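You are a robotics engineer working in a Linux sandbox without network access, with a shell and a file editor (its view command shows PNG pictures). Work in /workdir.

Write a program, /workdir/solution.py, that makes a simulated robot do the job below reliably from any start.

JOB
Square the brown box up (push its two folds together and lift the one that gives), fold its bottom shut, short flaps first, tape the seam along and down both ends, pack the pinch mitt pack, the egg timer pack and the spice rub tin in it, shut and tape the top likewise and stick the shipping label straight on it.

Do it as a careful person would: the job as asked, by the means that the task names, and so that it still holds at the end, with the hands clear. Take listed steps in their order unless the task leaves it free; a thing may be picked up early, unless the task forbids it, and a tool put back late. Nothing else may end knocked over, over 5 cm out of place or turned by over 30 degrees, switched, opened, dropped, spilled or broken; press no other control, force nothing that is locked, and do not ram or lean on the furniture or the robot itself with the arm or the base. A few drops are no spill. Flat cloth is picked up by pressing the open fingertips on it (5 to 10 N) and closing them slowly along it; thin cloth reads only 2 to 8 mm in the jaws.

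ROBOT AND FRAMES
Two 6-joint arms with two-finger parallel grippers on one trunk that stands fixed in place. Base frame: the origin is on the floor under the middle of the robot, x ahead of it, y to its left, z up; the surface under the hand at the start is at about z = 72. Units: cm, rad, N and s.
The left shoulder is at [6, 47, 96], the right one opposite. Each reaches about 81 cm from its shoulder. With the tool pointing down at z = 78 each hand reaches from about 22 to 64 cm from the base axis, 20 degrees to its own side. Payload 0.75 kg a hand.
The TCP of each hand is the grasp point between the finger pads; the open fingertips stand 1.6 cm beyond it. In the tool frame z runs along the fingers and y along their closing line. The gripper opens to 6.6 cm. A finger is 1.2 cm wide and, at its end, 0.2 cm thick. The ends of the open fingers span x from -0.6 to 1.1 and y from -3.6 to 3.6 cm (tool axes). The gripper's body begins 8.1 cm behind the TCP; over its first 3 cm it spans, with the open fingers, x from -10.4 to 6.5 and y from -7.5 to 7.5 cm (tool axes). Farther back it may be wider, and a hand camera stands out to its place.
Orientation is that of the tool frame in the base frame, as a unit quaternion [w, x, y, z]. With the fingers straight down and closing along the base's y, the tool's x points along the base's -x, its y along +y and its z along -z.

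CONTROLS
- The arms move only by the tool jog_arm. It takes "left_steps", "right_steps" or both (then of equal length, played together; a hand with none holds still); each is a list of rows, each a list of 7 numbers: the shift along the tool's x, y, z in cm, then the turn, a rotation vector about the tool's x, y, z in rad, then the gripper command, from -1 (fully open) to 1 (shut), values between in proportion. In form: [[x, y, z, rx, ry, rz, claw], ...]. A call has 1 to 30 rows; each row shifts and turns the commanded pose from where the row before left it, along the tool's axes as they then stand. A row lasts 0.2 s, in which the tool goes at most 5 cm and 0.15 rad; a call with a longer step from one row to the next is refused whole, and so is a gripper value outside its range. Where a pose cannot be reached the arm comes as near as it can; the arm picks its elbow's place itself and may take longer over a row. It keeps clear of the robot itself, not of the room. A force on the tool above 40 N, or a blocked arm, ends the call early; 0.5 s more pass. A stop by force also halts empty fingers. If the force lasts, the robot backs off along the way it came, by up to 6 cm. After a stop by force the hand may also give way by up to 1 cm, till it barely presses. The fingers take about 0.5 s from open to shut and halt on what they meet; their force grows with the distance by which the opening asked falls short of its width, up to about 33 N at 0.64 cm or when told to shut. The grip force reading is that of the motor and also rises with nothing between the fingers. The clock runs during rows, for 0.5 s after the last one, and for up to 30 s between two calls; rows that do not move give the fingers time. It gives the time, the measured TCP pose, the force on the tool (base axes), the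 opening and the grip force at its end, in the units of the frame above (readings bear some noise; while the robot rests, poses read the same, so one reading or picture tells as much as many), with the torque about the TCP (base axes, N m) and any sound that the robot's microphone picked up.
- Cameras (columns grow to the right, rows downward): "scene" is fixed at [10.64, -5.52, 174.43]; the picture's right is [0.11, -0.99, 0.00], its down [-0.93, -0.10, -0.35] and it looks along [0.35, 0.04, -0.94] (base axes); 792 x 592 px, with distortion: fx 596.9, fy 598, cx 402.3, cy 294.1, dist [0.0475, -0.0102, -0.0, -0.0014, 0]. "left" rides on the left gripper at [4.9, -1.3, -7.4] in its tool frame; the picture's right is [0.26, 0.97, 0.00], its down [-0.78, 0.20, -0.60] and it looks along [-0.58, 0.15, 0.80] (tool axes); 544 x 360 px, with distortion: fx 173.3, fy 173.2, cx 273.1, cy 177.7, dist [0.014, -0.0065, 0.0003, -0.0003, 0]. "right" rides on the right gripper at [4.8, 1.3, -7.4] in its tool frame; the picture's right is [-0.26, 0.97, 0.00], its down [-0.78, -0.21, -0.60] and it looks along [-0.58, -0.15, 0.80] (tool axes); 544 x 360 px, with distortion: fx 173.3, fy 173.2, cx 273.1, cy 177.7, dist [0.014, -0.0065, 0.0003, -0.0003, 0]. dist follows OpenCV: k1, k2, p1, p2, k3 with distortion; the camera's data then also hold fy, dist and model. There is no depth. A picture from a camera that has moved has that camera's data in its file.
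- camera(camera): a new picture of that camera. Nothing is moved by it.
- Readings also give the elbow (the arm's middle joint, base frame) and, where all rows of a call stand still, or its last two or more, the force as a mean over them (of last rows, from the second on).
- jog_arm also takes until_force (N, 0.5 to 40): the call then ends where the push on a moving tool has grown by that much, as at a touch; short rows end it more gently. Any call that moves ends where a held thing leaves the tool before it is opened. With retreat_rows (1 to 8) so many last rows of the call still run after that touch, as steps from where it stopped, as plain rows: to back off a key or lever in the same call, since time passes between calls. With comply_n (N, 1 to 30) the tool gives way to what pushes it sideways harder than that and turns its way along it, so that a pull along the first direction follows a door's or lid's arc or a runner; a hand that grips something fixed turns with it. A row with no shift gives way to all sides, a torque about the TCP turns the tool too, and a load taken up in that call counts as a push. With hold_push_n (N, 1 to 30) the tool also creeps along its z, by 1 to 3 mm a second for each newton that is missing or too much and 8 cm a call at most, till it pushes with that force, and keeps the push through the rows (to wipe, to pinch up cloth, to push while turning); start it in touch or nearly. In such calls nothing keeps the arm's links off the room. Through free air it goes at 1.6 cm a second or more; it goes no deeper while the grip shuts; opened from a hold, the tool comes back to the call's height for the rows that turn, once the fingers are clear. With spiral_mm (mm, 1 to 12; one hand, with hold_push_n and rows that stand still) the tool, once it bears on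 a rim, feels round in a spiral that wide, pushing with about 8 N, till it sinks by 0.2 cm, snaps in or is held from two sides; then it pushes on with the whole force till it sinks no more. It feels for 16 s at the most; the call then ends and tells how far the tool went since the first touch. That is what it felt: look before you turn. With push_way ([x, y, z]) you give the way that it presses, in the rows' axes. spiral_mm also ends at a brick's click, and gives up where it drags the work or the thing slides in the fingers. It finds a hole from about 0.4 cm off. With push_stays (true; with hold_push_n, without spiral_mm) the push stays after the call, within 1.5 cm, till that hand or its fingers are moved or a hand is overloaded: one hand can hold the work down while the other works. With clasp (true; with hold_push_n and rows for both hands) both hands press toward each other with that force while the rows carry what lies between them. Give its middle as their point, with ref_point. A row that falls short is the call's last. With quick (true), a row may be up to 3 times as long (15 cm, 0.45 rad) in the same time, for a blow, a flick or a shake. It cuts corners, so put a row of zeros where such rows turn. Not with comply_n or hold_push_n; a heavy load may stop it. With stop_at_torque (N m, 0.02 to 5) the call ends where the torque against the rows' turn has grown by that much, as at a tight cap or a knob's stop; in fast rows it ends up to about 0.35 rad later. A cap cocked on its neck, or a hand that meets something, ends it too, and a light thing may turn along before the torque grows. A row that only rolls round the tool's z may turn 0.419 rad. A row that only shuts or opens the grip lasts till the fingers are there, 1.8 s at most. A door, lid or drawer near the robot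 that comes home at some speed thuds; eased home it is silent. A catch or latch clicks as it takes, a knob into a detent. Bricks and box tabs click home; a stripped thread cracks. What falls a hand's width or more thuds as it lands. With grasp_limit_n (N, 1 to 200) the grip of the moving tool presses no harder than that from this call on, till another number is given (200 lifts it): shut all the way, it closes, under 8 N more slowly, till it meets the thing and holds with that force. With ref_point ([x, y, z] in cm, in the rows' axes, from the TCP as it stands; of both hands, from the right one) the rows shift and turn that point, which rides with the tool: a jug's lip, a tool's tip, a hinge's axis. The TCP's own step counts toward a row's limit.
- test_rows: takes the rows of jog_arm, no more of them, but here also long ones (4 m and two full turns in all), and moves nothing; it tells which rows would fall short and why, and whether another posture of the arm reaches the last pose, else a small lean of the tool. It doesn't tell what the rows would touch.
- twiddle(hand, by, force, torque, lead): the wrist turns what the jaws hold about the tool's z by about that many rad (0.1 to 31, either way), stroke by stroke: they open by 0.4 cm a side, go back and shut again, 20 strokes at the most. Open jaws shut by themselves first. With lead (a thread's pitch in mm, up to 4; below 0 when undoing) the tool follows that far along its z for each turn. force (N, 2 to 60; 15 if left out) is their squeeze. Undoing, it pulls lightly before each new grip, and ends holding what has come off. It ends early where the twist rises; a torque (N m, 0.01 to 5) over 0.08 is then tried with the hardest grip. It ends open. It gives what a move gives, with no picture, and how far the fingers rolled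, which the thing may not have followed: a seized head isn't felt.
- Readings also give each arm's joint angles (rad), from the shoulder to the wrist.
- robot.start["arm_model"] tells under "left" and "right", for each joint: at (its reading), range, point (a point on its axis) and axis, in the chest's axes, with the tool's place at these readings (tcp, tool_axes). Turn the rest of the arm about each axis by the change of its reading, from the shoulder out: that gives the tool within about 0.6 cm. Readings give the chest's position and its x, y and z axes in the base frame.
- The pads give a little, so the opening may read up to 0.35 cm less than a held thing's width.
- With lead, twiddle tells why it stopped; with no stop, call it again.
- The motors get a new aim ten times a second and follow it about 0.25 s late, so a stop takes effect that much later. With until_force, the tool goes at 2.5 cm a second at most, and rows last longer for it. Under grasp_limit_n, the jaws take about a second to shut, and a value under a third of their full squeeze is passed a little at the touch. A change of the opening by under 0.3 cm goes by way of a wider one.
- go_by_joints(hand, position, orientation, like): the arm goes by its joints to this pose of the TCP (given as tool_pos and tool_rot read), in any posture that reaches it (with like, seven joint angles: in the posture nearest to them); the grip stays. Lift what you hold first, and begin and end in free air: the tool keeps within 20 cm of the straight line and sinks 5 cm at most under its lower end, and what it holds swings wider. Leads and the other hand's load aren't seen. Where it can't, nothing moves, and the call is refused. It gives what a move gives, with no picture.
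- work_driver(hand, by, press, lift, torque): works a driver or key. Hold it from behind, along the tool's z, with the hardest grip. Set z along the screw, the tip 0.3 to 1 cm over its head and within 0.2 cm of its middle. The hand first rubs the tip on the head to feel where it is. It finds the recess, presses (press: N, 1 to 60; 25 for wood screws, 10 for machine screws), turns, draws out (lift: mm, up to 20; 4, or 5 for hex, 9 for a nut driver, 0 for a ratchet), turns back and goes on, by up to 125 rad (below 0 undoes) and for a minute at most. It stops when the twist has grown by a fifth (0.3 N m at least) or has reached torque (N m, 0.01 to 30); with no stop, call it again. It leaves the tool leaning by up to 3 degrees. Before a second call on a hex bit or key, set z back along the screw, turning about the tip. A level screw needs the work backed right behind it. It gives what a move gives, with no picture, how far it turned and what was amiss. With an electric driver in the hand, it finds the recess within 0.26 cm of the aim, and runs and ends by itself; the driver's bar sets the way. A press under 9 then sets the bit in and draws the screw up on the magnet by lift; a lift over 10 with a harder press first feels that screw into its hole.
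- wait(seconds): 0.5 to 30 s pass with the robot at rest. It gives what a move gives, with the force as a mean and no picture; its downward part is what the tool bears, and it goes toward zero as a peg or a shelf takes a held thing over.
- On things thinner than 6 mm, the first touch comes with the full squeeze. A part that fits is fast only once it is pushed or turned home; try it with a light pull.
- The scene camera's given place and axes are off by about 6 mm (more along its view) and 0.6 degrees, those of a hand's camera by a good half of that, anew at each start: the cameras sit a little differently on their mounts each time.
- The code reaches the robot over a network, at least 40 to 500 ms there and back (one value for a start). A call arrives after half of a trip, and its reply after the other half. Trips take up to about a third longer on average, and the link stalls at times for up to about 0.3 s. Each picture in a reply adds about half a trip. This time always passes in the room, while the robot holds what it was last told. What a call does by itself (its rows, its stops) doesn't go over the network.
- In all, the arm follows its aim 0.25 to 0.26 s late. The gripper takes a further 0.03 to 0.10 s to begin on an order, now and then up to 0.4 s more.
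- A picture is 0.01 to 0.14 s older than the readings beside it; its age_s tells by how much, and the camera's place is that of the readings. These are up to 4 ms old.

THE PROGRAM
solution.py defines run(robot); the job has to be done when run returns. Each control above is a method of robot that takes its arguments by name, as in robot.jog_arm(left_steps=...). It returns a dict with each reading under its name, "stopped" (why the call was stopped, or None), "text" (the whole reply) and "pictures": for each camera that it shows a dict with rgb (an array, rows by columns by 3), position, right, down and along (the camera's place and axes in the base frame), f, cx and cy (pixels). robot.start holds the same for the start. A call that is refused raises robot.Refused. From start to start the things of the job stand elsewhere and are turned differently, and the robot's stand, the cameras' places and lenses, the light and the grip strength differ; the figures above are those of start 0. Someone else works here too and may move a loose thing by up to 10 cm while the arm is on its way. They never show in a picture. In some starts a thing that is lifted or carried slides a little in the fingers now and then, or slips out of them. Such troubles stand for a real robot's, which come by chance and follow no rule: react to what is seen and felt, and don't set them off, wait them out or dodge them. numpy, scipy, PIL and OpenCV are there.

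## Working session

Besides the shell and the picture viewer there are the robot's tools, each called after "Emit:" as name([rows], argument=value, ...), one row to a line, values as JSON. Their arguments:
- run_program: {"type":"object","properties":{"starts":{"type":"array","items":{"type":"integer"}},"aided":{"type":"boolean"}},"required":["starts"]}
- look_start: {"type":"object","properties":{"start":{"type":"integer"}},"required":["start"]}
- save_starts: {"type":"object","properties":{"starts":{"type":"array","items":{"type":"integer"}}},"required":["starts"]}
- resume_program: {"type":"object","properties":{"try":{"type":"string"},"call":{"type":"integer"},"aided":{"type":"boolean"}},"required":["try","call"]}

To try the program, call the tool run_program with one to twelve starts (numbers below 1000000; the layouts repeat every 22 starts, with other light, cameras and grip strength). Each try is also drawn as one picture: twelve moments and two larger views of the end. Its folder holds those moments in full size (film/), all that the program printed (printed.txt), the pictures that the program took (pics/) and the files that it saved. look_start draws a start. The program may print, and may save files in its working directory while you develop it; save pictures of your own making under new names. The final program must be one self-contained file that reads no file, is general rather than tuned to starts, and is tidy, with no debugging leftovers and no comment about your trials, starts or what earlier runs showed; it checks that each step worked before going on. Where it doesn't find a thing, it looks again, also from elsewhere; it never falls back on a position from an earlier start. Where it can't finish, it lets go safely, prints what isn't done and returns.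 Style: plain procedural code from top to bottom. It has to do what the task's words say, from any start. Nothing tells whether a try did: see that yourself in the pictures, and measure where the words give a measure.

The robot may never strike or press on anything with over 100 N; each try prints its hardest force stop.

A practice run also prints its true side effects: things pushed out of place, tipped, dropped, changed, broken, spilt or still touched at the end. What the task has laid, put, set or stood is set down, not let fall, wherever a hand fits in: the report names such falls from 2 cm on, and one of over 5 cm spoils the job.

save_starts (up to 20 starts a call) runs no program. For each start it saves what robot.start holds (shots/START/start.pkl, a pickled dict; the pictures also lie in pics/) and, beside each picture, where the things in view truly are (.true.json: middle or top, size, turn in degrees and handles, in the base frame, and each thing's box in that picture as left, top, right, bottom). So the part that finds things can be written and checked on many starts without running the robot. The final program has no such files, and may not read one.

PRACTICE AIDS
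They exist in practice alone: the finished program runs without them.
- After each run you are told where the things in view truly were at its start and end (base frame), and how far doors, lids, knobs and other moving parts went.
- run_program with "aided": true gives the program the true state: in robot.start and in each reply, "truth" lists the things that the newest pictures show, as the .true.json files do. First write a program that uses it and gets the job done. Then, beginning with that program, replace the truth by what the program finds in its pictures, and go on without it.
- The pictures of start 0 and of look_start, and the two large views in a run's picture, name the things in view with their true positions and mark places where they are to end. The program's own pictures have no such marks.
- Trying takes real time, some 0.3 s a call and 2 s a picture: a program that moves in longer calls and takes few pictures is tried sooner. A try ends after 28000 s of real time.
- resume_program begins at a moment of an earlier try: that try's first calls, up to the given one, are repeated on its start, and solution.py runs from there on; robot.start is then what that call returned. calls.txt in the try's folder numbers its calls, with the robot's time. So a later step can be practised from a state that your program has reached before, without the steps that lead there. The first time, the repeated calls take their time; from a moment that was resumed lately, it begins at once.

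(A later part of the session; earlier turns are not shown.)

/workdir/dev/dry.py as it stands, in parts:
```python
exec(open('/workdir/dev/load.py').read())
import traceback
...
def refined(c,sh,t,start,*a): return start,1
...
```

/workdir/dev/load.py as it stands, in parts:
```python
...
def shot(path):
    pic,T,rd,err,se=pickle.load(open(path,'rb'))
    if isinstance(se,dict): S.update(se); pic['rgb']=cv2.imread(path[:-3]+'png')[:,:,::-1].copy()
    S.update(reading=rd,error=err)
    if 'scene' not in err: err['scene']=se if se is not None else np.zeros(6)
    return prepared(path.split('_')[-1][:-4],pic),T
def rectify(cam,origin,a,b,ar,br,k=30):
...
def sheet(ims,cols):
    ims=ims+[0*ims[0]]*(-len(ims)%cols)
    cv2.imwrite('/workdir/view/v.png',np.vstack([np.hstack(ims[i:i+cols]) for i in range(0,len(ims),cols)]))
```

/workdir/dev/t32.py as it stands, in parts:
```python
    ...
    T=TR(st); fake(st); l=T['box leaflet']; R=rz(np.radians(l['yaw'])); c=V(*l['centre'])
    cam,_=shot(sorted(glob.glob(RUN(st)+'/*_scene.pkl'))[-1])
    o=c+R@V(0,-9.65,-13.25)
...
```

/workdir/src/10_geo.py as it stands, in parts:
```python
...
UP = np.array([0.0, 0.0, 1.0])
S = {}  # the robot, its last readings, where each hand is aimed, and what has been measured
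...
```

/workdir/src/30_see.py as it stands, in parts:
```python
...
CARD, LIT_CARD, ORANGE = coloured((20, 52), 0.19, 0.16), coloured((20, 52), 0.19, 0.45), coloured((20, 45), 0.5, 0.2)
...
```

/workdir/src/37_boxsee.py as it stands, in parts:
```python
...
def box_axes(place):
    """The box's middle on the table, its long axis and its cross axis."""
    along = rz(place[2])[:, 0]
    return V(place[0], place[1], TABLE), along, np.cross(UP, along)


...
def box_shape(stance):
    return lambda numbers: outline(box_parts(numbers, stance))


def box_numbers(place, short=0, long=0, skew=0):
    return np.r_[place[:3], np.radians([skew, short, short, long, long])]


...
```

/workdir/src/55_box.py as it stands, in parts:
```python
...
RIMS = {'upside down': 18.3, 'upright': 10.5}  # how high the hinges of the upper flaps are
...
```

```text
truly, parts that move: brown box left bottom flap turns from 90 (shut) to 0 (open) degrees: 0 at the start, 0 to 152.1 on the way, 89.8 at the end; brown box left wall turns from 90 (shut) to 0 (open) degrees: 2 at the start, 2 to 135 on the way, 87.6 at the end; brown box front bottom flap turns from 90 (shut) to 0 (open) degrees: 0 at the start, -1.9 to 90.4 on the way, 90 at the end; brown box left top flap turns from 90 (shut) to 0 (open) degrees: 0 at the start, 0 to 152.1 on the way, 92.2 at the end; brown box front top flap turns from 90 (shut) to 0 (open) degrees: 0 at the start, -2.4 to 90.3 on the way, 90.1 at the end; brown box back wall turns from 90 (shut) to 0 (open) degrees: 178 at the start, 45 to 178 on the way, 92.4 at the end; brown box back bottom flap turns from 90 (shut) to 0 (open) degrees: 0 at the start, -9.7 to 90.3 on the way, 90 at the end; brown box back top flap turns from 90 (shut) to 0 (open) degrees: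 0 at the start, -1.7 to 90.3 on the way, 90.3 at the end
Trouble: a move was stopped: stopped in row 7 (left hand): the held thing left the tool; the commanded pose is now the measured one
The box is packed, taped and labelled.

start 59: the program ran to its end; ended at 1596 s after 714 calls; force stops 0; side effects: none; picture: runs/085_start59/film.png
truly, at the start (base frame, cm): brown box middle [41.3, -18.5, 72.2], turned -90.0 degrees; pinch mitt pack middle [50.5, 24.0, 74.4], turned 109.0 degrees; brown box inside top [36.8, -18.5, 80.3], turned -90.0 degrees; egg timer pack middle [42.2, 20.5, 74.2], turned 113.0 degrees; spice rub tin middle [33.7, 16.9, 74.4], turned 113.0 degrees; shipping label middle [64.7, 11.0, 79.5], turned -90.0 degrees; brown box left wall middle [41.3, -14.5, 72.8], turned to 2.0 degrees (shut 90.0, open 0.0); brown box left bottom flap middle [32.6, -14.5, 72.8], turned to 0.0 degrees (shut 90.0, open 0.0); brown box front bottom flap middle [32.2, -18.5, 72.2], turned to 0.0 degrees (shut 90.0, open 0.0); brown box left top flap middle [50.0, -14.5, 72.8], turned to 0.0 degrees (shut 90.0, open 0.0); brown box front top flap middle [50.4, -18.5, 72.2], turned to 0.0 degrees (shut 90.0, open 0.0); brown box back wall middle [41.3, -34.5, 73.1], turned to 178.0 degrees (shut 90.0, open 0.0); brown box back bottom flap middle [32.2, -34.5, 73.1], turned to 0.0 degrees (shut 90.0, open 0.0); brown box back top flap middle [50.4, -34.5, 73.1], turned to 0.0 degrees (shut 90.0, open 0.0); prize tray middle [42.2, 20.5, 72.4], turned 113.0 degrees; box leaflet middle [75.3, -21.0, 85.3], turned -90.0 degrees
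truly, at the end (base frame, cm): brown box middle [41.9, -22.2, 77.2], turned -179.0 degrees; shipping label middle [41.4, -17.7, 82.5], turned -88.0 degrees; brown box front top flap middle [41.8, -18.2, 82.3], turned to 90.3 degrees (shut 90.0, open 0.0); brown box right top flap middle [33.2, -14.1, 81.9], turned to 90.6 degrees (shut 90.0, open 0.0); brown box right wall middle [29.2, -14.3, 77.2], turned to 87.6 degrees (shut 90.0, open 0.0); brown box back top flap middle [40.9, -10.0, 82.3], turned to 90.1 degrees (shut 90.0, open 0.0); brown box left top flap middle [49.5, -14.0, 81.9], turned to 90.6 degrees (shut 90.0, open 0.0); prize tray middle [42.2, 20.5, 72.4], turned 113.0 degrees; red tape gun middle [43.2, -54.4, 74.9], turned 4.0 degrees; brown box back wall middle [40.9, -5.9, 77.2], turned to 92.4 degrees (shut 90.0, open 0.0); brown box left wall middle [53.5, -13.8, 77.2], turned to 87.6 degrees (shut 90.0, open 0.0)
truly, parts that move: brown box left wall turns from 90 (shut) to 0 (open) degrees: 2 at the start, 2 to 135 on the way, 87.6 at the end; brown box left bottom flap turns from 90 (shut) to 0 (open) degrees: 0 at the start, 0 to 149.1 on the way, 89.8 at the end; brown box front bottom flap turns from 90 (shut) to 0 (open) degrees: 0 at the start, -2 to 90.3 on the way, 90 at the end; brown box left top flap turns from 90 (shut) to 0 (open) degrees: 0 at the start, 0 to 149.2 on the way, 90.6 at the end; brown box front top flap turns from 90 (shut) to 0 (open) degrees: 0 at the start, -3.4 to 90.3 on the way, 90.3 at the end; brown box back wall turns from 90 (shut) to 0 (open) degrees: 178 at the start, 45 to 178 on the way, 92.4 at the end; brown box back bottom flap turns from 90 (shut) to 0 (open) degrees: 0 at the start, -8.1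 to 90.4 on the way, 90 at the end; brown box back top flap turns from 90 (shut) to 0 (open) degrees: 0 at the start, -1.1 to 90.3 on the way, 90.1 at the end
The box is packed, taped and labelled.

start 61: the program ran to its end; ended at 643 s after 290 calls; force stops 3, the hardest at 40 N; side effects: none; picture: runs/085_start61/film.png
truly, at the start (base frame, cm): brown box middle [38.9, -15.8, 72.2], turned -63.0 degrees; pinch mitt pack middle [35.0, 11.3, 74.4], turned -95.0 degrees; brown box inside top [34.9, -17.8, 80.3], turned -63.0 degrees; egg timer pack middle [44.0, 11.1, 74.2], turned -91.0 degrees; spice rub tin middle [53.2, 10.9, 74.4], turned -91.0 degrees; shipping label middle [66.2, 19.0, 79.5], turned -119.0 degrees; prize tray middle [44.0, 11.1, 72.4], turned -91.0 degrees; brown box left bottom flap middle [29.3, -16.2, 72.8], turned to 0.0 degrees (shut 90.0, open 0.0); brown box left wall middle [37.1, -12.3, 72.8], turned to 2.0 degrees (shut 90.0, open 0.0); brown box front bottom flap middle [30.8, -19.9, 72.2], turned to 0.0 degrees (shut 90.0, open 0.0); brown box left top flap middle [45.0, -8.4, 72.8], turned to 0.0 degrees (shut 90.0, open 0.0); brown box front top flap middle [47.1, -11.8, 72.2], turned to 0.0 degrees (shut 90.0, open 0.0); brown box back bottom flap middle [37.9, -34.2, 73.1], turned to 0.0 degrees (shut 90.0, open 0.0); brown box back wall middle [46.1, -30.2, 73.1], turned to 178.0 degrees (shut 90.0, open 0.0); brown box right bottom flap middle [40.1, -37.6, 72.5], turned to -0.0 degrees (shut 90.0, open 0.0); brown box back top flap middle [54.3, -26.1, 73.1], turned to 0.0 degrees (shut 90.0, open 0.0)
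truly, at the end (base frame, cm): brown box middle [40.4, -21.0, 85.1], turned 3.0 degrees; brown box front bottom flap middle [40.4, -20.9, 94.3], turned to 1.5 degrees (shut 90.0, open 0.0); brown box left bottom flap middle [31.8, -13.4, 91.5], turned to 66.0 degrees (shut 90.0, open 0.0); brown box left wall middle [28.0, -13.5, 85.1], turned to 88.0 degrees (shut 90.0, open 0.0); brown box back bottom flap middle [40.0, -4.7, 94.3], turned to 1.3 degrees (shut 90.0, open 0.0); brown box front top flap middle [40.4, -21.0, 76.0], turned to 0.4 degrees (shut 90.0, open 0.0); brown box left top flap middle [28.0, -13.5, 76.4], turned to 0.0 degrees (shut 90.0, open 0.0); brown box back wall middle [40.0, -4.6, 85.1], turned to 92.0 degrees (shut 90.0, open 0.0); brown box right wall middle [52.4, -12.1, 85.1], turned to 88.0 degrees (shut 90.0, open 0.0); red tape gun middle [41.5, -52.5, 74.9], turned 3.0 degrees; prize tray middle [44.0, 11.1, 72.4], turned -91.0 degrees; brown box right top flap middle [52.4, -12.2, 76.4], turned to 0.0 degrees (shut 90.0, open 0.0); brown box back top flap middle [40.0, -4.7, 76.0], turned to 0.6 degrees (shut 90.0, open 0.0)
truly, parts that move: brown box left bottom flap turns from 90 (shut) to 0 (open) degrees: 0 at the start, 0 to 110.4 on the way, 66 at the end; brown box left wall turns from 90 (shut) to 0 (open) degrees: 2 at the start, 2 to 135 on the way, 88 at the end; brown box front bottom flap turns from 90 (shut) to 0 (open) degrees: 0 at the start, -0.1 to 4.4 on the way, 1.5 at the end; brown box left top flap turns from 90 (shut) to 0 (open) degrees: 0 at the start, 0 to 0 on the way, 0 at the end; brown box front top flap turns from 90 (shut) to 0 (open) degrees: 0 at the start, 0 to 3.5 on the way, 0.4 at the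 end; brown box back bottom flap turns from 90 (shut) to 0 (open) degrees: 0 at the start, -5.1 to 10.3 on the way, 1.3 at the end; brown box back wall turns from 90 (shut) to 0 (open) degrees: 178 at the start, 45 to 178 on the way, 92 at the end; brown box right bottom flap turns from 90 (shut) to 0 (open) degrees: -0 at the start, -0 to 152.9 on the way, 92.8 at the end
Trouble: a move was stopped: stopped in row 3 (left hand): the force on the tool passed its limit at 40 N (the readings are from after the stop); the commanded pose is now the measured one
Trouble: a move was stopped: stopped in row 3 (left hand): the force on the tool passed its limit at 40 N (the readings are from after the stop); the commanded pose is now the measured one
Trouble: a move was stopped: stopped in row 3 (left hand): the force on the tool passed its limit at 40 N (the readings are from after the stop); the commanded pose is now the measured one
Not done: fold the long bottom flaps; tape the bottom; turn the box on its end; stand the box upright; make room for packing; pack the spice rub tin; pack the egg timer pack; pack the pinch mitt pack; fold the short top flaps; fold the long top flaps; tape the top; peel the label off; stick the label on

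start 63: the program ran to its end; ended at 1522 s after 667 calls; force stops 0; side effects: none; picture: runs/085_start63/film.png
truly, at the start (base frame, cm): brown box middle [41.3, -13.5, 72.2], turned -90.0 degrees; pinch mitt pack middle [43.0, 14.6, 74.4], turned 8.0 degrees; brown box inside top [36.8, -13.5, 80.3], turned -90.0 degrees; egg timer pack middle [41.2, 23.4, 74.2], turned 11.0 degrees; spice rub tin middle [39.4, 32.4, 74.4], turned 11.0 degrees; shipping label middle [64.7, 16.0, 79.5], turned -90.0 degrees; brown box left wall middle [41.3, -9.5, 72.8], turned to 2.0 degrees (shut 90.0, open 0.0); brown box left bottom flap middle [32.6, -9.5, 72.8], turned to 0.0 degrees (shut 90.0, open 0.0); brown box left top flap middle [50.0, -9.5, 72.8], turned to 0.0 degrees (shut 90.0, open 0.0); brown box front bottom flap middle [32.2, -13.5, 72.2], turned to 0.0 degrees (shut 90.0, open 0.0); brown box front top flap middle [50.4, -13.5, 72.2], turned to 0.0 degrees (shut 90.0, open 0.0); prize tray middle [41.2, 23.4, 72.4], turned 11.0 degrees; brown box back wall middle [41.3, -29.5, 73.1], turned to 178.0 degrees (shut 90.0, open 0.0); brown box back bottom flap middle [32.2, -29.5, 73.1], turned to 0.0 degrees (shut 90.0, open 0.0); brown box back top flap middle [50.4, -29.5, 73.1], turned to 0.0 degrees (shut 90.0, open 0.0); box leaflet middle [75.3, -16.0, 85.3], turned -90.0 degrees
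truly, at the end (base frame, cm): brown box middle [41.9, -22.2, 77.2], turned -178.0 degrees; shipping label middle [40.9, -9.8, 82.5], turned -87.0 degrees; brown box front top flap middle [41.8, -18.1, 82.3], turned to 90.2 degrees (shut 90.0, open 0.0); brown box right top flap middle [33.2, -14.2, 81.7], turned to 93.5 degrees (shut 90.0, open 0.0); brown box right wall middle [29.2, -14.5, 77.2], turned to 88.1 degrees (shut 90.0, open 0.0); brown box back top flap middle [40.9, -9.9, 82.3], turned to 90.4 degrees (shut 90.0, open 0.0); brown box left top flap middle [49.5, -13.8, 81.8], turned to 92.1 degrees (shut 90.0, open 0.0); prize tray middle [41.2, 23.4, 72.4], turned 11.0 degrees; red tape gun middle [43.2, -50.0, 74.9], turned 1.0 degrees; brown box back wall middle [40.8, -5.8, 77.2], turned to 91.9 degrees (shut 90.0, open 0.0); brown box left wall middle [53.5, -13.5, 77.2], turned to 88.1 degrees (shut 90.0, open 0.0)
truly, parts that move: brown box left wall turns from 90 (shut) to 0 (open) degrees: 2 at the start, 2 to 135 on the way, 88.1 at the end; brown box left bottom flap turns from 90 (shut) to 0 (open) degrees: 0 at the start, 0 to 151.7 on the way, 89.8 at the end; brown box left top flap turns from 90 (shut) to 0 (open) degrees: 0 at the start, 0 to 151.6 on the way, 92.1 at the end; brown box front bottom flap turns from 90 (shut) to 0 (open) degrees: 0 at the start, -2 to 90.4 on the way, 90 at the end; brown box front top flap turns from 90 (shut) to 0 (open) degrees: 0 at the start, -2.1 to 90.4 on the way, 90.2 at the end; brown box back wall turns from 90 (shut) to 0 (open) degrees: 178 at the start, 45 to 178 on the way, 91.9 at the end; brown box back bottom flap turns from 90 (shut) to 0 (open) degrees: 0 at the start, -8.3 to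 90.4 on the way, 90 at the end; brown box back top flap turns from 90 (shut) to 0 (open) degrees: 0 at the start, -1 to 90.4 on the way, 90.4 at the end
The box is packed, taped and labelled.

start 65: the program ran to its end; ended at 2095 s after 850 calls; force stops 0; side effects: none; picture: runs/085_start65/film.png
truly, at the start (base frame, cm): brown box middle [44.6, -20.9, 72.2], turned -115.0 degrees; pinch mitt pack middle [42.4, 22.3, 74.4], turned 152.0 degrees; brown box inside top [40.6, -19.0, 80.3], turned -115.0 degrees; egg timer pack middle [38.8, 14.1, 74.2], turned 156.0 degrees; spice rub tin middle [35.0, 5.7, 74.4], turned 156.0 degrees; shipping label middle [64.4, 10.2, 79.5], turned -74.0 degrees; prize tray middle [38.8, 14.1, 72.4], turned 156.0 degrees; brown box left bottom flap middle [38.4, -13.6, 72.8], turned to 0.0 degrees (shut 90.0, open 0.0); brown box front bottom flap middle [36.3, -17.0, 72.2], turned to 0.0 degrees (shut 90.0, open 0.0); label feeder middle [66.9, 10.9, 75.7], turned -74.0 degrees; brown box left wall middle [46.3, -17.2, 72.8], turned to 2.0 degrees (shut 90.0, open 0.0); brown box back bottom flap middle [29.6, -31.5, 73.1], turned to 0.0 degrees (shut 90.0, open 0.0); brown box back wall middle [37.9, -35.4, 73.1], turned to 178.0 degrees (shut 90.0, open 0.0); brown box left top flap middle [54.2, -20.9, 72.8], turned to 0.0 degrees (shut 90.0, open 0.0); brown box front top flap middle [52.9, -24.7, 72.2], turned to 0.0 degrees (shut 90.0, open 0.0); brown box back top flap middle [46.2, -39.2, 73.1], turned to 0.0 degrees (shut 90.0, open 0.0)
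truly, at the end (base frame, cm): brown box middle [40.7, -22.1, 77.2], turned -179.0 degrees; shipping label middle [40.0, -10.2, 82.6], turned -88.0 degrees; brown box front top flap middle [40.6, -18.0, 82.3], turned to 90.1 degrees (shut 90.0, open 0.0); brown box right top flap middle [32.1, -13.9, 81.7], turned to 92.7 degrees (shut 90.0, open 0.0); brown box right wall middle [28.0, -14.1, 77.2], turned to 87.6 degrees (shut 90.0, open 0.0); brown box back top flap middle [39.9, -9.8, 82.3], turned to 90.4 degrees (shut 90.0, open 0.0); brown box left top flap middle [48.4, -14.0, 81.7], turned to 93.6 degrees (shut 90.0, open 0.0); prize tray middle [39.0, 15.4, 72.4], turned 158.0 degrees; brown box back wall middle [39.8, -5.7, 77.2], turned to 92.4 degrees (shut 90.0, open 0.0); brown box left wall middle [52.4, -13.7, 77.2], turned to 87.6 degrees (shut 90.0, open 0.0); red tape gun middle [41.1, -58.5, 74.9], turned -1.0 degrees
truly, parts that move: brown box left bottom flap turns from 90 (shut) to 0 (open) degrees: 0 at the start, 0 to 139.3 on the way, 89.8 at the end; brown box front bottom flap turns from 90 (shut) to 0 (open) degrees: 0 at the start, -2.4 to 90.3 on the way, 90 at the end; brown box left wall turns from 90 (shut) to 0 (open) degrees: 2 at the start, 2 to 135 on the way, 87.6 at the end; brown box back bottom flap turns from 90 (shut) to 0 (open) degrees: 0 at the start, -8.3 to 90.4 on the way, 90 at the end; brown box back wall turns from 90 (shut) to 0 (open) degrees: 178 at the start, 45 to 178 on the way, 92.4 at the end; brown box left top flap turns from 90 (shut) to 0 (open) degrees: 0 at the start, 0 to 154 on the way, 93.6 at the end; brown box front top flap turns from 90 (shut) to 0 (open) degrees: 0 at the start, -3.7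 to 90.4 on the way, 90.1 at the end; brown box back top flap turns from 90 (shut) to 0 (open) degrees: 0 at the start, -1.6 to 90.4 on the way, 90.4 at the end
Trouble: the box did not open
Trouble: the tape has not stuck all the way
The box is packed, taped and labelled.
```

```bash
cd /workdir; dev/R 085 260; grep -h peek runs/085_start{53,49,65,52}/log.txt; cat dev/mont.py
```

```text
085_start45: END call 734 t1755 cpu 59 | The box is packed, taped and labelled. | rips 3 7 2 3 7 3  | [1.03 0.18 0.29 0.17 1.49] 
     step 2 TROUBLE 71 Trouble the box did not open [open_box, square_up]
085_start48: END call 714 t1617 cpu 51 | The box is packed, taped and labelled. | rips 2 8 2 3 7 3  | [ 1. 0.17 -0.07 0.04 1.52] 
     step 13 TROUBLE 511 Trouble a move was stopped: stopped in row 4 right hand: the force on the tool passed its limit at 44 N the readings are from after the stop; the commanded pose is now the measured one [fold_short_flaps, fold, move]
085_start49: END call 860 t1878 cpu 63 | The box is packed, taped and labelled. | rips 3 6 2 3 7 4 7 1  | [ 1. 0.13 -0.33 -0.15 0.46] 
     step 11 TROUBLE 437 Trouble the egg timer pack has been moved [<lambda>, pack, put_in, take_thing]
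     step 15 TROUBLE 686 Trouble the box slides away from the tape gun [tape_seam, draw_tape, press_on_wall]
085_start52: END call 676 t1513 cpu 51 | The box is packed, taped and labelled. | rips 3 8 2 3 7 3  | [ 0.99 0.18 -0.31 -0.03 0.28] 
085_start53: END call 695 t1528 cpu 54 | The box is packed, taped and labelled. | rips 3 7 2 2 9 3  | [1. 0.29 0.34 0.22 0.5 ] 
085_start55: END call 704 t1545 cpu 51 | The box is packed, taped and labelled. | rips 3 7 2 3 8 3  | [ 1. 0.23 0. 0.28 -0.03] 
     step 12 TROUBLE 441 Trouble a move was stopped: stopped in row 7 left hand: the held thing left the tool; the commanded pose is now the measured one [<lambda>, pack, put_in, take_thing, move]
085_start59: END call 714 t1596 cpu 55 | The box is packed, taped and labelled. | rips 2 8 2 2 10 3  | [ 1. 0.18 -0.21 0. 0.36] 
085_start61: END call 290 t643 cpu 29 | Not done: fold the long bottom flaps; tape the bottom; turn  | rips  | [0.99 0.48] 
     step 5 TROUBLE 214 Trouble a move was stopped: stopped in row 3 left hand: the force on the tool passed its limit at 40 N the readings are from after the stop; the commanded pose is now the measured one [fold_long_flaps, fold, move]
     step 5 TROUBLE 241 Trouble a move was stopped: stopped in row 3 left hand: the force on the tool passed its limit at 40 N the readings are from after the stop; the commanded pose is now the measured one [fold_long_flaps, fold, move]
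     step 5 TROUBLE 284 Trouble a move was stopped: stopped in row 3 left hand: the force on the tool passed its limit at 40 N the readings are from after the stop; the commanded pose is now the measured one [fold_long_flaps, fold, move]
085_start63: END call 667 t1522 cpu 49 | The box is packed, taped and labelled. | rips 2 7 2 2 8 3  | [ 1. 0.24 -0.43 0.22 0.52] 
085_start64: END call 737 t1614 cpu 69 | The box is packed, taped and labelled. | rips 2 8 2 3 8 1  | [ 1. 0.36 -0.01 -0.12 -2.6 ] 
085_start65: END call 850 t2094 cpu 61 | The box is packed, taped and labelled. | rips 3 6 2 2 0 0 1 8 3  | [ 1.01 0.18 -0.04 -0.1 0.3 ] 
     step 2 TROUBLE 102 Trouble the box did not open [open_box, square_up]
     step 15 TROUBLE 705 Trouble the tape has not stuck all the way [tape_seam]
   peek right 288
   peek left 291
   peek right 642
   peek left 645
   peek right 285
   peek left 288
   peek right 807
   peek left 810
   peek right 339
   peek left 342
   peek right 695
   peek left 698
   peek right 794
   peek left 797
   peek right 258
   peek left 261
   peek right 623
   peek left 626
import cv2,sys,numpy as np
# usage: mont.py cols scale files...
cols=int(sys.argv[1]); sc=float(sys.argv[2])
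import glob,os
if os.path.exists('/workdir/view/v.png'): os.remove('/workdir/view/v.png')
fs=[g+('@'+a.split('@')[1] if '@' in a else '') for a in sys.argv[3:] for g in sorted(glob.glob(a.split('@')[0]))]
ims=[]
for f in fs:
    crop=None
    if '@' in f: f,c=f.split('@'); crop=list(map(int,c.split(',')))
    im=cv2.imread(f)
    if crop: im=im[crop[1]:crop[3],crop[0]:crop[2]]
    im=cv2.resize(im,None,fx=sc,fy=sc,interpolation=cv2.INTER_CUBIC if sc>1 else cv2.INTER_AREA)
    cv2.putText(im,f.split('/')[-1][:-4],(3,12),0,0.45,(0,255,255),1); ims.append(im)
H=max(i.shape[0] for i in ims);W=max(i.shape[1] for i in ims)
rows=(len(ims)+cols-1)//cols
o=np.zeros((rows*H,cols*W,3),np.uint8)
for k,i in enumerate(ims): o[k//cols*H:k//cols*H+i.shape[0],k%cols*W:k%cols*W+i.shape[1]]=i
cv2.imwrite('/workdir/view/v.png',o)
```

```bash
cd /workdir/runs && python3 ../dev/mont.py 4 0.9 085_start53/028[89]_right.png 085_start53/029[12]_left.png 085_start53/064[23]_right.png 085_start53/064[56]_left.png 085_start49/028[56]_right.png 085_start49/028[89]_left.png 085_start49/080[78]_right.png 085_start49/081[01]_left.png 085_start65/069[56]_right.png 085_start65/069[89]_left.png 085_start65/079[45]_right.png 085_start65/079[78]_left.png
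```

```text
(no output)
```

View /workdir/view/v.png

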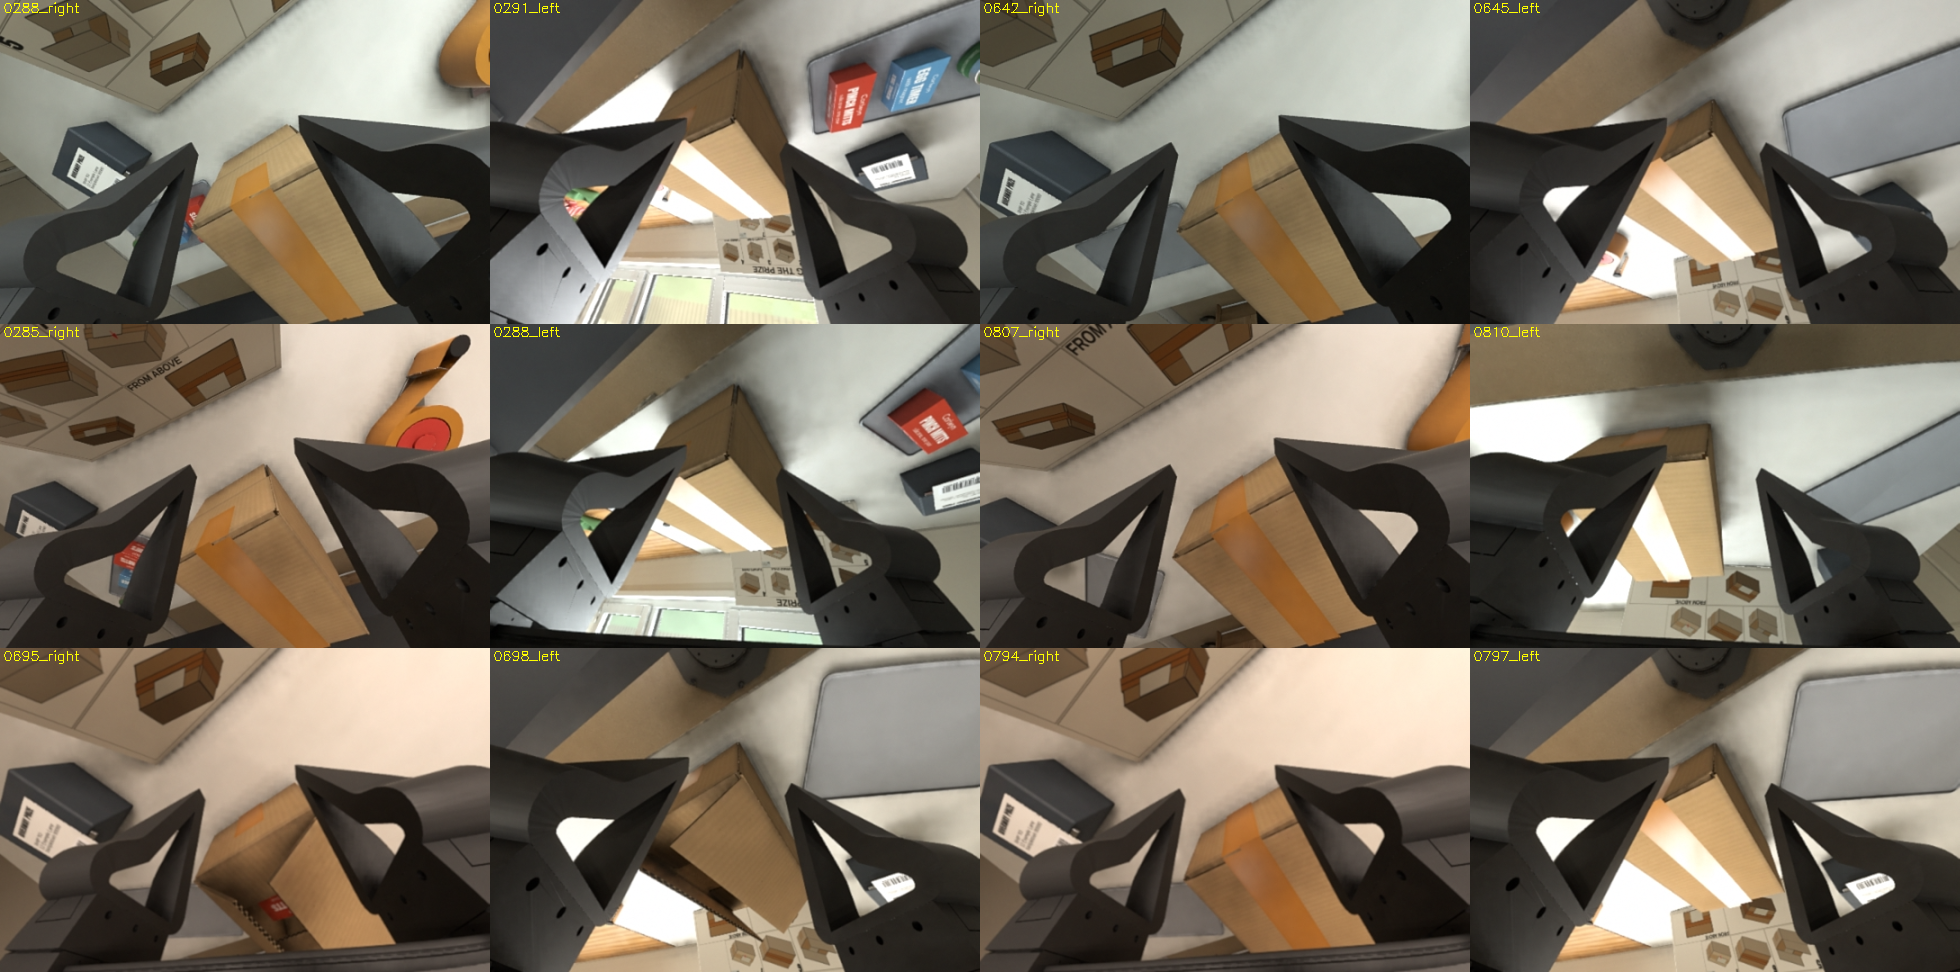

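```bash
cd /workdir && cat dev/load.py | head -70; cat src/37_boxsee.py
```

```text
import glob,pickle,json,sys,time
for f in sorted(glob.glob('/workdir/src/*.py')): exec(compile(open(f).read(),f,'exec'))
np.set_printoptions(precision=2, suppress=True, linewidth=170)
def TT(st):
    T={}
    for s in (st,(st+22)%44):
        if s>39: continue
        for c in ('left','right','scene'):
            for t in json.load(open(f'/workdir/shots/{s}/pics/000_{c}.true.json'))['things']: T.setdefault(t['name'],t)
    return T
class FakeRobot: pass
def fake(st):
    r=FakeRobot(); r.start=pickle.load(open(f'/workdir/shots/{st}/start.pkl','rb')); S.clear(); begin(r); return r
def shot(path):
    pic,T,rd,err,se=pickle.load(open(path,'rb'))
    if isinstance(se,dict): S.update(se); pic['rgb']=cv2.imread(path[:-3]+'png')[:,:,::-1].copy()
    S.update(reading=rd,error=err)
    if 'scene' not in err: err['scene']=se if se is not None else np.zeros(6)
    return prepared(path.split('_')[-1][:-4],pic),T
def rectify(cam,origin,a,b,ar,br,k=30):
    u,v=np.meshgrid(np.arange(ar[0],ar[1],1/k),np.arange(br[1],br[0],-1/k))
    im=cv2.remap(cam['rgb'],*[np.ascontiguousarray(x) for x in np.moveaxis(project(cam,origin+u[...,None]*a+v[...,None]*b).astype(np.float32),-1,0)],cv2.INTER_CUBIC)[:,:,::-1].copy()
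    for x in range(int(np.ceil(ar[0])),int(ar[1])+1):
        for y in range(int(np.ceil(br[0])),int(br[1])+1):
            cv2.circle(im,(int((x-ar[0])*k),int((br[1]-y)*k)),2 if x%5==0 and y%5==0 else 1,(255,255,0) if x%5==0 or y%5==0 else (0,200,0),-1)
        if x%5==0: cv2.putText(im,str(x),(int((x-ar[0])*k),12),0,0.45,(255,0,0))
    for y in range(int(np.ceil(br[0])),int(br[1])+1):
        if y%5==0: cv2.putText(im,str(y),(0,int((br[1]-y)*k)),0,0.45,(255,0,0))
    return im
def note(*a): pass
def told(*a): pass
def true_flat(T):
    if 'brown box' in T: b=T['brown box']; return V(*b['centre'][:2],np.radians(b['yaw']))
    scene=prepared('scene',S['robot'].start['pictures']['scene'])
    return fit_edges([scene], flat_shape, search_flat(scene), (3, 3, 0.1), card_mask, (12, 8, 5, 3, 2))[0]
def true_room(T):
    for n in SIZES:
        t=T[n]; note_thing(n,V(*t['centre'][:2],np.radians(t['yaw']),72.4))
    if 'prize tray' in T:
        t=T['prize tray']; S['room']['tray']=[block(t['centre'],t['size'],rz(np.radians(t['yaw'])))]
    t=T['shipping label']; h=np.radians(t['yaw']+90); S['room']['feeder']=[block(V(*t['centre'])+rz(h)[:,0]*2.6-UP*3.8,(11.8,12,7.5),rz(h))]
    if 'red tape gun' in T: t = T['red tape gun']; note_gun(V(*t['centre'][:2], np.radians(t['yaw'])))
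    t=T.get('box leaflet')
    if t: S['room']['leaflet']=[block(t['centre'],t['size'],rz(np.radians(t['yaw'])))]
    else: del S['room']['leaflet']
def RUN(st): return sorted(glob.glob(f'/workdir/runs/*_start{st}/truth.pk'))[-1][:-9]
def TR(st): return pickle.load(open(RUN(st)+'/truth.pk','rb'))
HAVE=sorted({int(f.split('start')[1].split('/')[0]) for f in glob.glob('/workdir/runs/*/truth.pk')})
def overlay(cam,shape,tone,size=260,pad=1.25):
    P,Tg,O,seen=shape; use=seen(cam)&((P-cam['position'])@cam['along']>2); px=project(cam,P)
    tgt,nrm,good,free=find_edges(cam,P,Tg,O,2,tone(cam).astype(np.float32),cam['free'])
    hit=good&(np.abs(((px-tgt)*nrm).sum(1))<1)
    q=np.clip(px[use],0,cam['rgb'].shape[1::-1]) if use.any() else V((0,0),(100,100)); c=(q.max(0)+q.min(0))/2; k=size/max((q.max(0)-q.min(0)).max()*pad,30)
    im=cam['rgb'][:,:,::-1].copy(); im[cam['free']<0.5]//=2
    im=cv2.warpAffine(im,V((k,0,size/2-k*c[0]),(0,k,size/2-k*c[1])),(size,size),flags=cv2.INTER_CUBIC)
    for p,h,f in zip(px[use],hit[use],free[use]): cv2.circle(im,((p-c)*k+size/2).astype(int).tolist(),1,(0,255,0) if h else (255,0,255) if f else (255,128,0),-1)
    return im
def sheet(ims,cols):
    ims=ims+[0*ims[0]]*(-len(ims)%cols)
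    cv2.imwrite('/workdir/view/v.png',np.vstack([np.hstack(ims[i:i+cols]) for i in range(0,len(ims),cols)]))


# ---------------------------------------------------------------- finding the opened box
# Its numbers: its place, its skew, and how far the two short and the two long flaps of its open end are folded.

LONG, WIDE, HIGH, FLAP = 12.4, 8.4, 5.05, 8.2  # half the outer length, width and wall height; a flap's length
WALLS = prism(V((12, -8.4, 0), (12.4, -8, 0), (12.4, 8, 0), (12, 8.4, 0), (-12, 8.4, 0), (-12.4, 8, 0), (-12.4, -8, 0),
                (-12, -8.4, 0)), -HIGH, HIGH, 0.9)
SHORT_FLAP, LONG_FLAP = (prism(rectangle(0, 0.4, -half, half), 0, 8.1, 0.9) for half in (7.7, 11.7))
HINGES = ((SHORT_FLAP, np.pi, 12, 4.68), (SHORT_FLAP, 0, 12, 4.68), (LONG_FLAP, np.pi / 2, 8, HIGH), (LONG_FLAP, -np.pi / 2, 8, HIGH))
# How the box is turned, how high its middle is, and how far the flaps of its other end are folded.
STANCES = {'on its side': (turn((1, 0, 0), 90), WIDE, 0), 'upside down': (np.eye(3), HIGH + 8.1, 0),
           'on its end': (turn((0, 1, 0), -90), LONG, 90), 'upright': (np.eye(3), HIGH + 0.4, 90)}


def box_axes(place):
    """The box's middle on the table, its long axis and its cross axis."""
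    along = rz(place[2])[:, 0]
    return V(place[0], place[1], TABLE), along, np.cross(UP, along)


def box_parts(numbers, stance):
    """The walls and the flaps as placed solids."""
    turned, height, shut = STANCES[stance]
    skew = V((1, np.sin(numbers[3]), 0), (0, np.cos(numbers[3]), 0), (0, 0, 1))
    R, at = rz(numbers[2]) @ turned @ skew, V(numbers[0], numbers[1], TABLE + height)
    if stance == 'on its side':
        at += R[:, 1] * 8 - UP * 8
    parts = [(WALLS, R, at)]
    for end, angles in ((R, numbers[4:8]), (R * V(1, 1, -1), np.radians([shut] * 4))):
        for (flap, heading, out, up), angle in zip(HINGES, angles):
            parts.append((flap, end @ rz(heading) @ ry(-angle), at + end @ rz(heading) @ V(out, 0, up)))
    return parts


def box_shape(stance):
    return lambda numbers: outline(box_parts(numbers, stance))


def box_numbers(place, short=0, long=0, skew=0):
    return np.r_[place[:3], np.radians([skew, short, short, long, long])]


def note_box(numbers, stance):
    S['box'], S['stance'] = numbers, stance
    R, at = standing(numbers)
    points = (outline(box_parts(numbers, stance))[0] - at) @ R
    S['room']['box'] = [block(at + R @ (points.min(0) + points.max(0)) / 2, np.ptp(points, axis=0), R)]


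def fit_box(cams, numbers, stance, most=24):
    shape = box_shape(stance)
    numbers = search(cams, shape, CARD, numbers, 12, turns(most, 4), 1.2)
    numbers, match = refined(cams, shape, CARD, numbers, (1, 1, 0.1, 0.06, 0.1, 0.1, 0.1, 0.1))
    return match * (0.5 + 0.5 * contrast(cams, shape(numbers), CARD, 1)), numbers, stance


def find_box(*guesses):
    """Looks at the box with all cameras and notes it. Tells which of the guesses (numbers, stance) is right.

    The first guess is the one expected; another has to fit clearly better.
    """
    note_box(*guesses[0])
    for distance, heading, most in ((27, 105, 24), (33, 130, 48)):
        middle = S['room']['box'][0][0]
        cams = [watch(hand, middle, distance, -heading * SIDE[hand]) for hand in HANDS] + [look('scene')]
        fits = [fit_box(cams, *guess, most) for guess in guesses]
        best = int(np.argmax([fit[0] - 0.05 * (i > 0) for i, fit in enumerate(fits)]))
        told('box', fits[best][1], *[fit[0] for fit in fits])
        if fits[best][0] > 0.5:
            note_box(*fits[best][1:])
            return best
    raise Trouble('the box is not to be seen as it should stand')


def check_box_unmoved():
    check_unmoved('box', box_shape(S['stance']), CARD, S['box'])
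```

```bash
cd /workdir && cat > dev/t70.py <<'E'
exec(open('/workdir/dev/load.py').read())
import re
ims=[]
for d in sorted(glob.glob('runs/%s_start*'%sys.argv[1])):
    for n in re.findall(r'peek right (\d+)',open(d+'/log.txt').read()):
        cam,T=shot('%s/%04d_right.pkl'%(d,int(n)))
        top=RIMS[S['stance']]
        num,match=refined([cam],box_shape(S['stance']),CARD,box_numbers(S['box'],90,90),(1,1,0.05,0.03,.01,.01,.01,.01))
        middle,along,across=box_axes(num)
        im=rectify(cam,middle+along*12.4+UP*(top+0.12),across,UP,(-9,9),(-11,1),14)
        cv2.putText(im,'%s %s'%(d.split('start')[1],n),(60,160),0,0.5,(0,0,0)); ims.append(im)
sheet(ims,7)
E
python3 dev/t70.py 085
```

```text
(no output)
```

View /workdir/view/v.png

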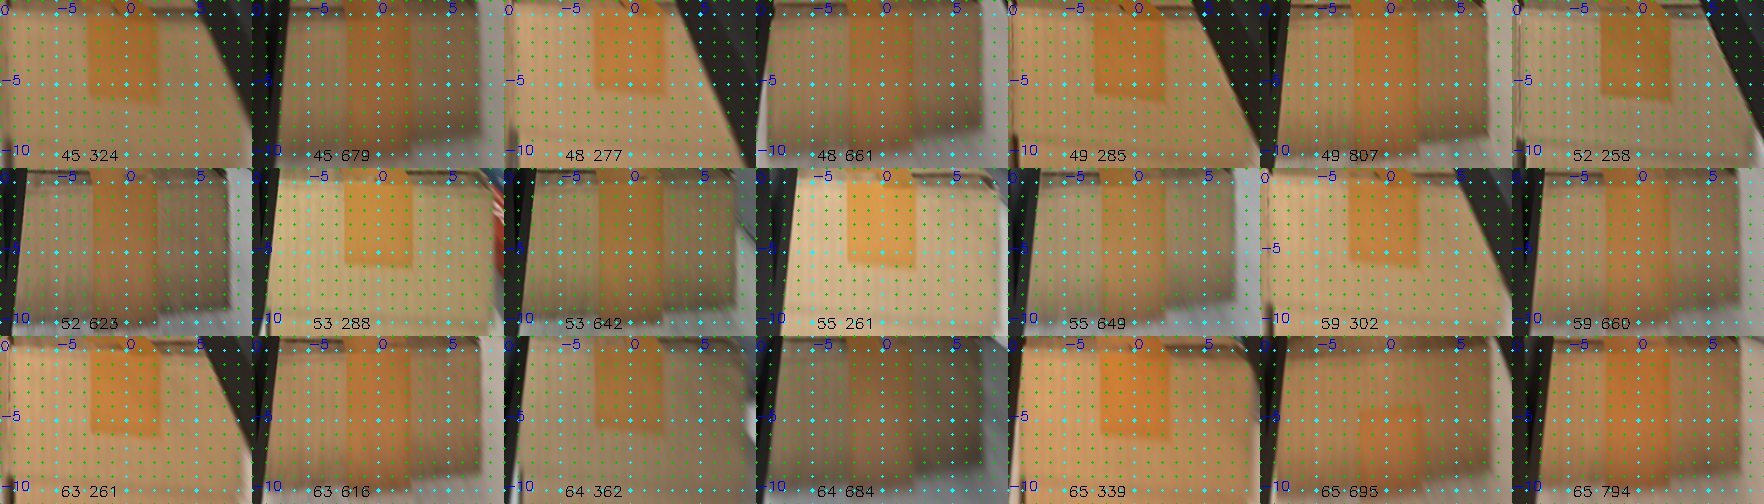

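```bash
cd /workdir && cat > dev/t71.py <<'E'
exec(open('/workdir/dev/load.py').read())
import re
ims=[]
for d in sorted(glob.glob('runs/%s_start*'%sys.argv[1])):
    log=open(d+'/log.txt').read()
    for n in re.findall(r'peek left (\d+)',log):
        f=[f for f in sorted(glob.glob(d+'/*_scene.pkl')) if int(f.split('/')[-1][:4])>int(n)][0]
        for g in (f,'%s/%04d_left.pkl'%(d,int(n))):
            cam,T=shot(g)
            top=RIMS[S['stance']]
            num,match=refined([cam],box_shape(S['stance']),CARD,box_numbers(S['box'],90,90),(1,1,0.05,0.03,.01,.01,.01,.01))
            middle,along,across=box_axes(num)
            im=rectify(cam,middle-along*12.4+UP*(top+0.12),-across,UP,(-8,8),(-12,2),11)
            im=np.clip(im*(150/np.median(im[20:100,:,2])),0,255).astype(np.uint8)
            cv2.putText(im,'%s %s'%(d.split('start')[1],n),(60,150),0,0.5,(0,0,0)); ims.append(im)
sheet(ims,10)
E
python3 dev/t71.py 085
```

```text
(no output)
```

View /workdir/view/v.png

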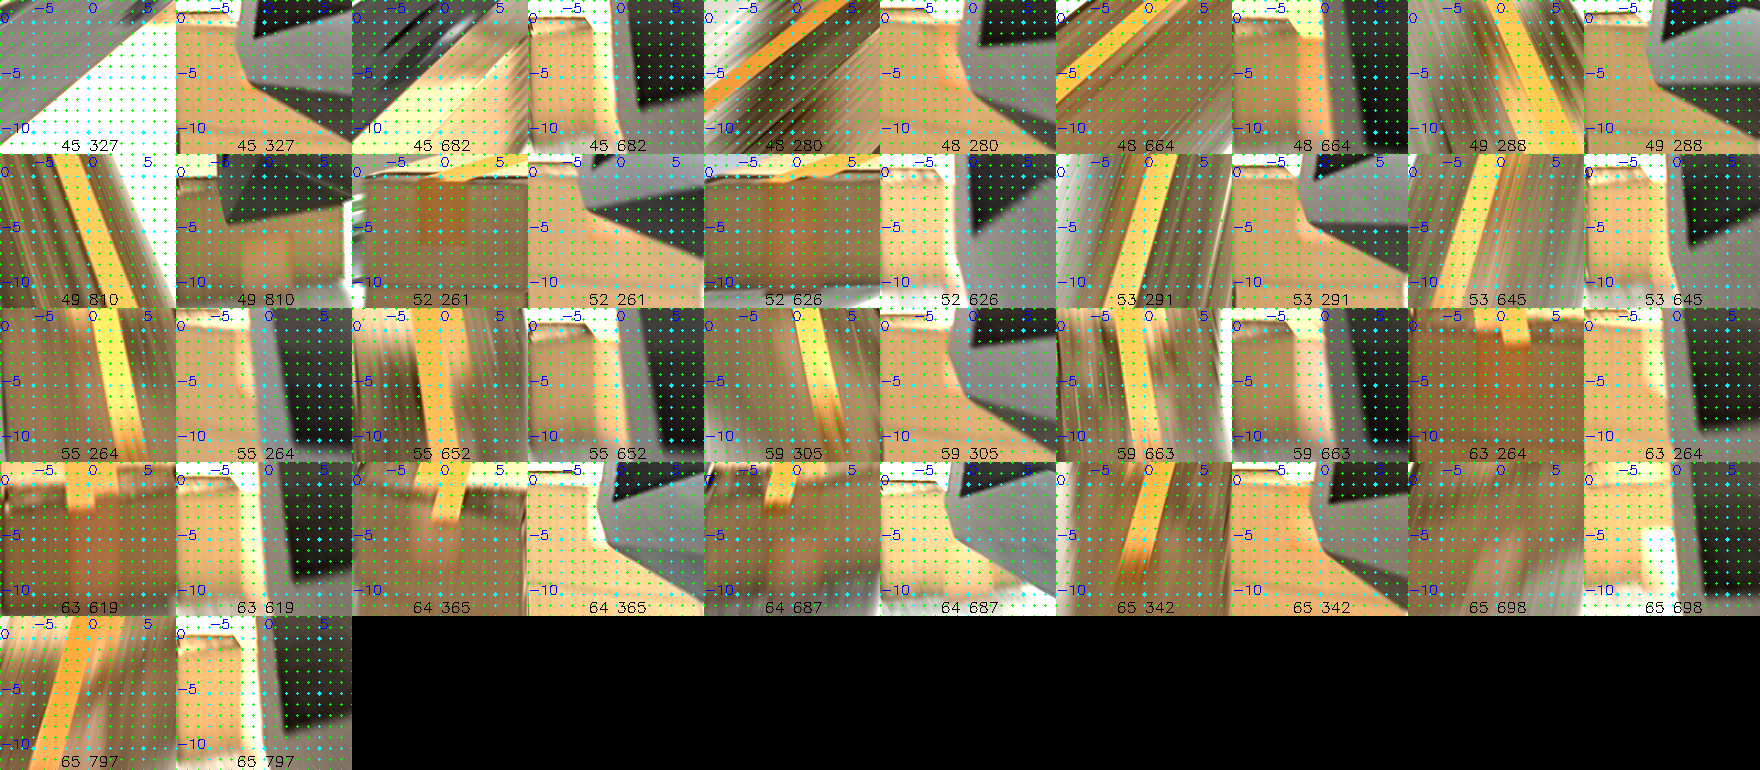

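```bash
cd /workdir && cat dev/L; dev/L 085 49 660 812 200 | cut -c1-170 | grep -v "choose\|saw" | head -90; ls runs/085_start49/film
```

```text
#!/bin/bash
# L run start from to : log lines of steps from..to
awk -v a=$3 -v b=$4 '/^=== /{s=$2} s>=a && s<=b' /workdir/runs/$1_start$2/log.txt | sed -E 's/ (bbf|btf|fbf|ftf|lbf|ltf|rbf|rtf|rw|bw):-?[0-9]+//g; s/ +/ /g; s/\[ /[/g; s/\. /  /g; s/\.\]/]/g; s/ +/ /g' | grep -v CHECKPOINT | cut -c1-${5:-200}
00_0s.png
01_184s.png
02_622s.png
03_751s.png
04_931s.png
05_1102s.png
06_1227s.png
07_1293s.png
08_1542s.png
09_1569s.png
10_1823s.png
11_1878s.png
```

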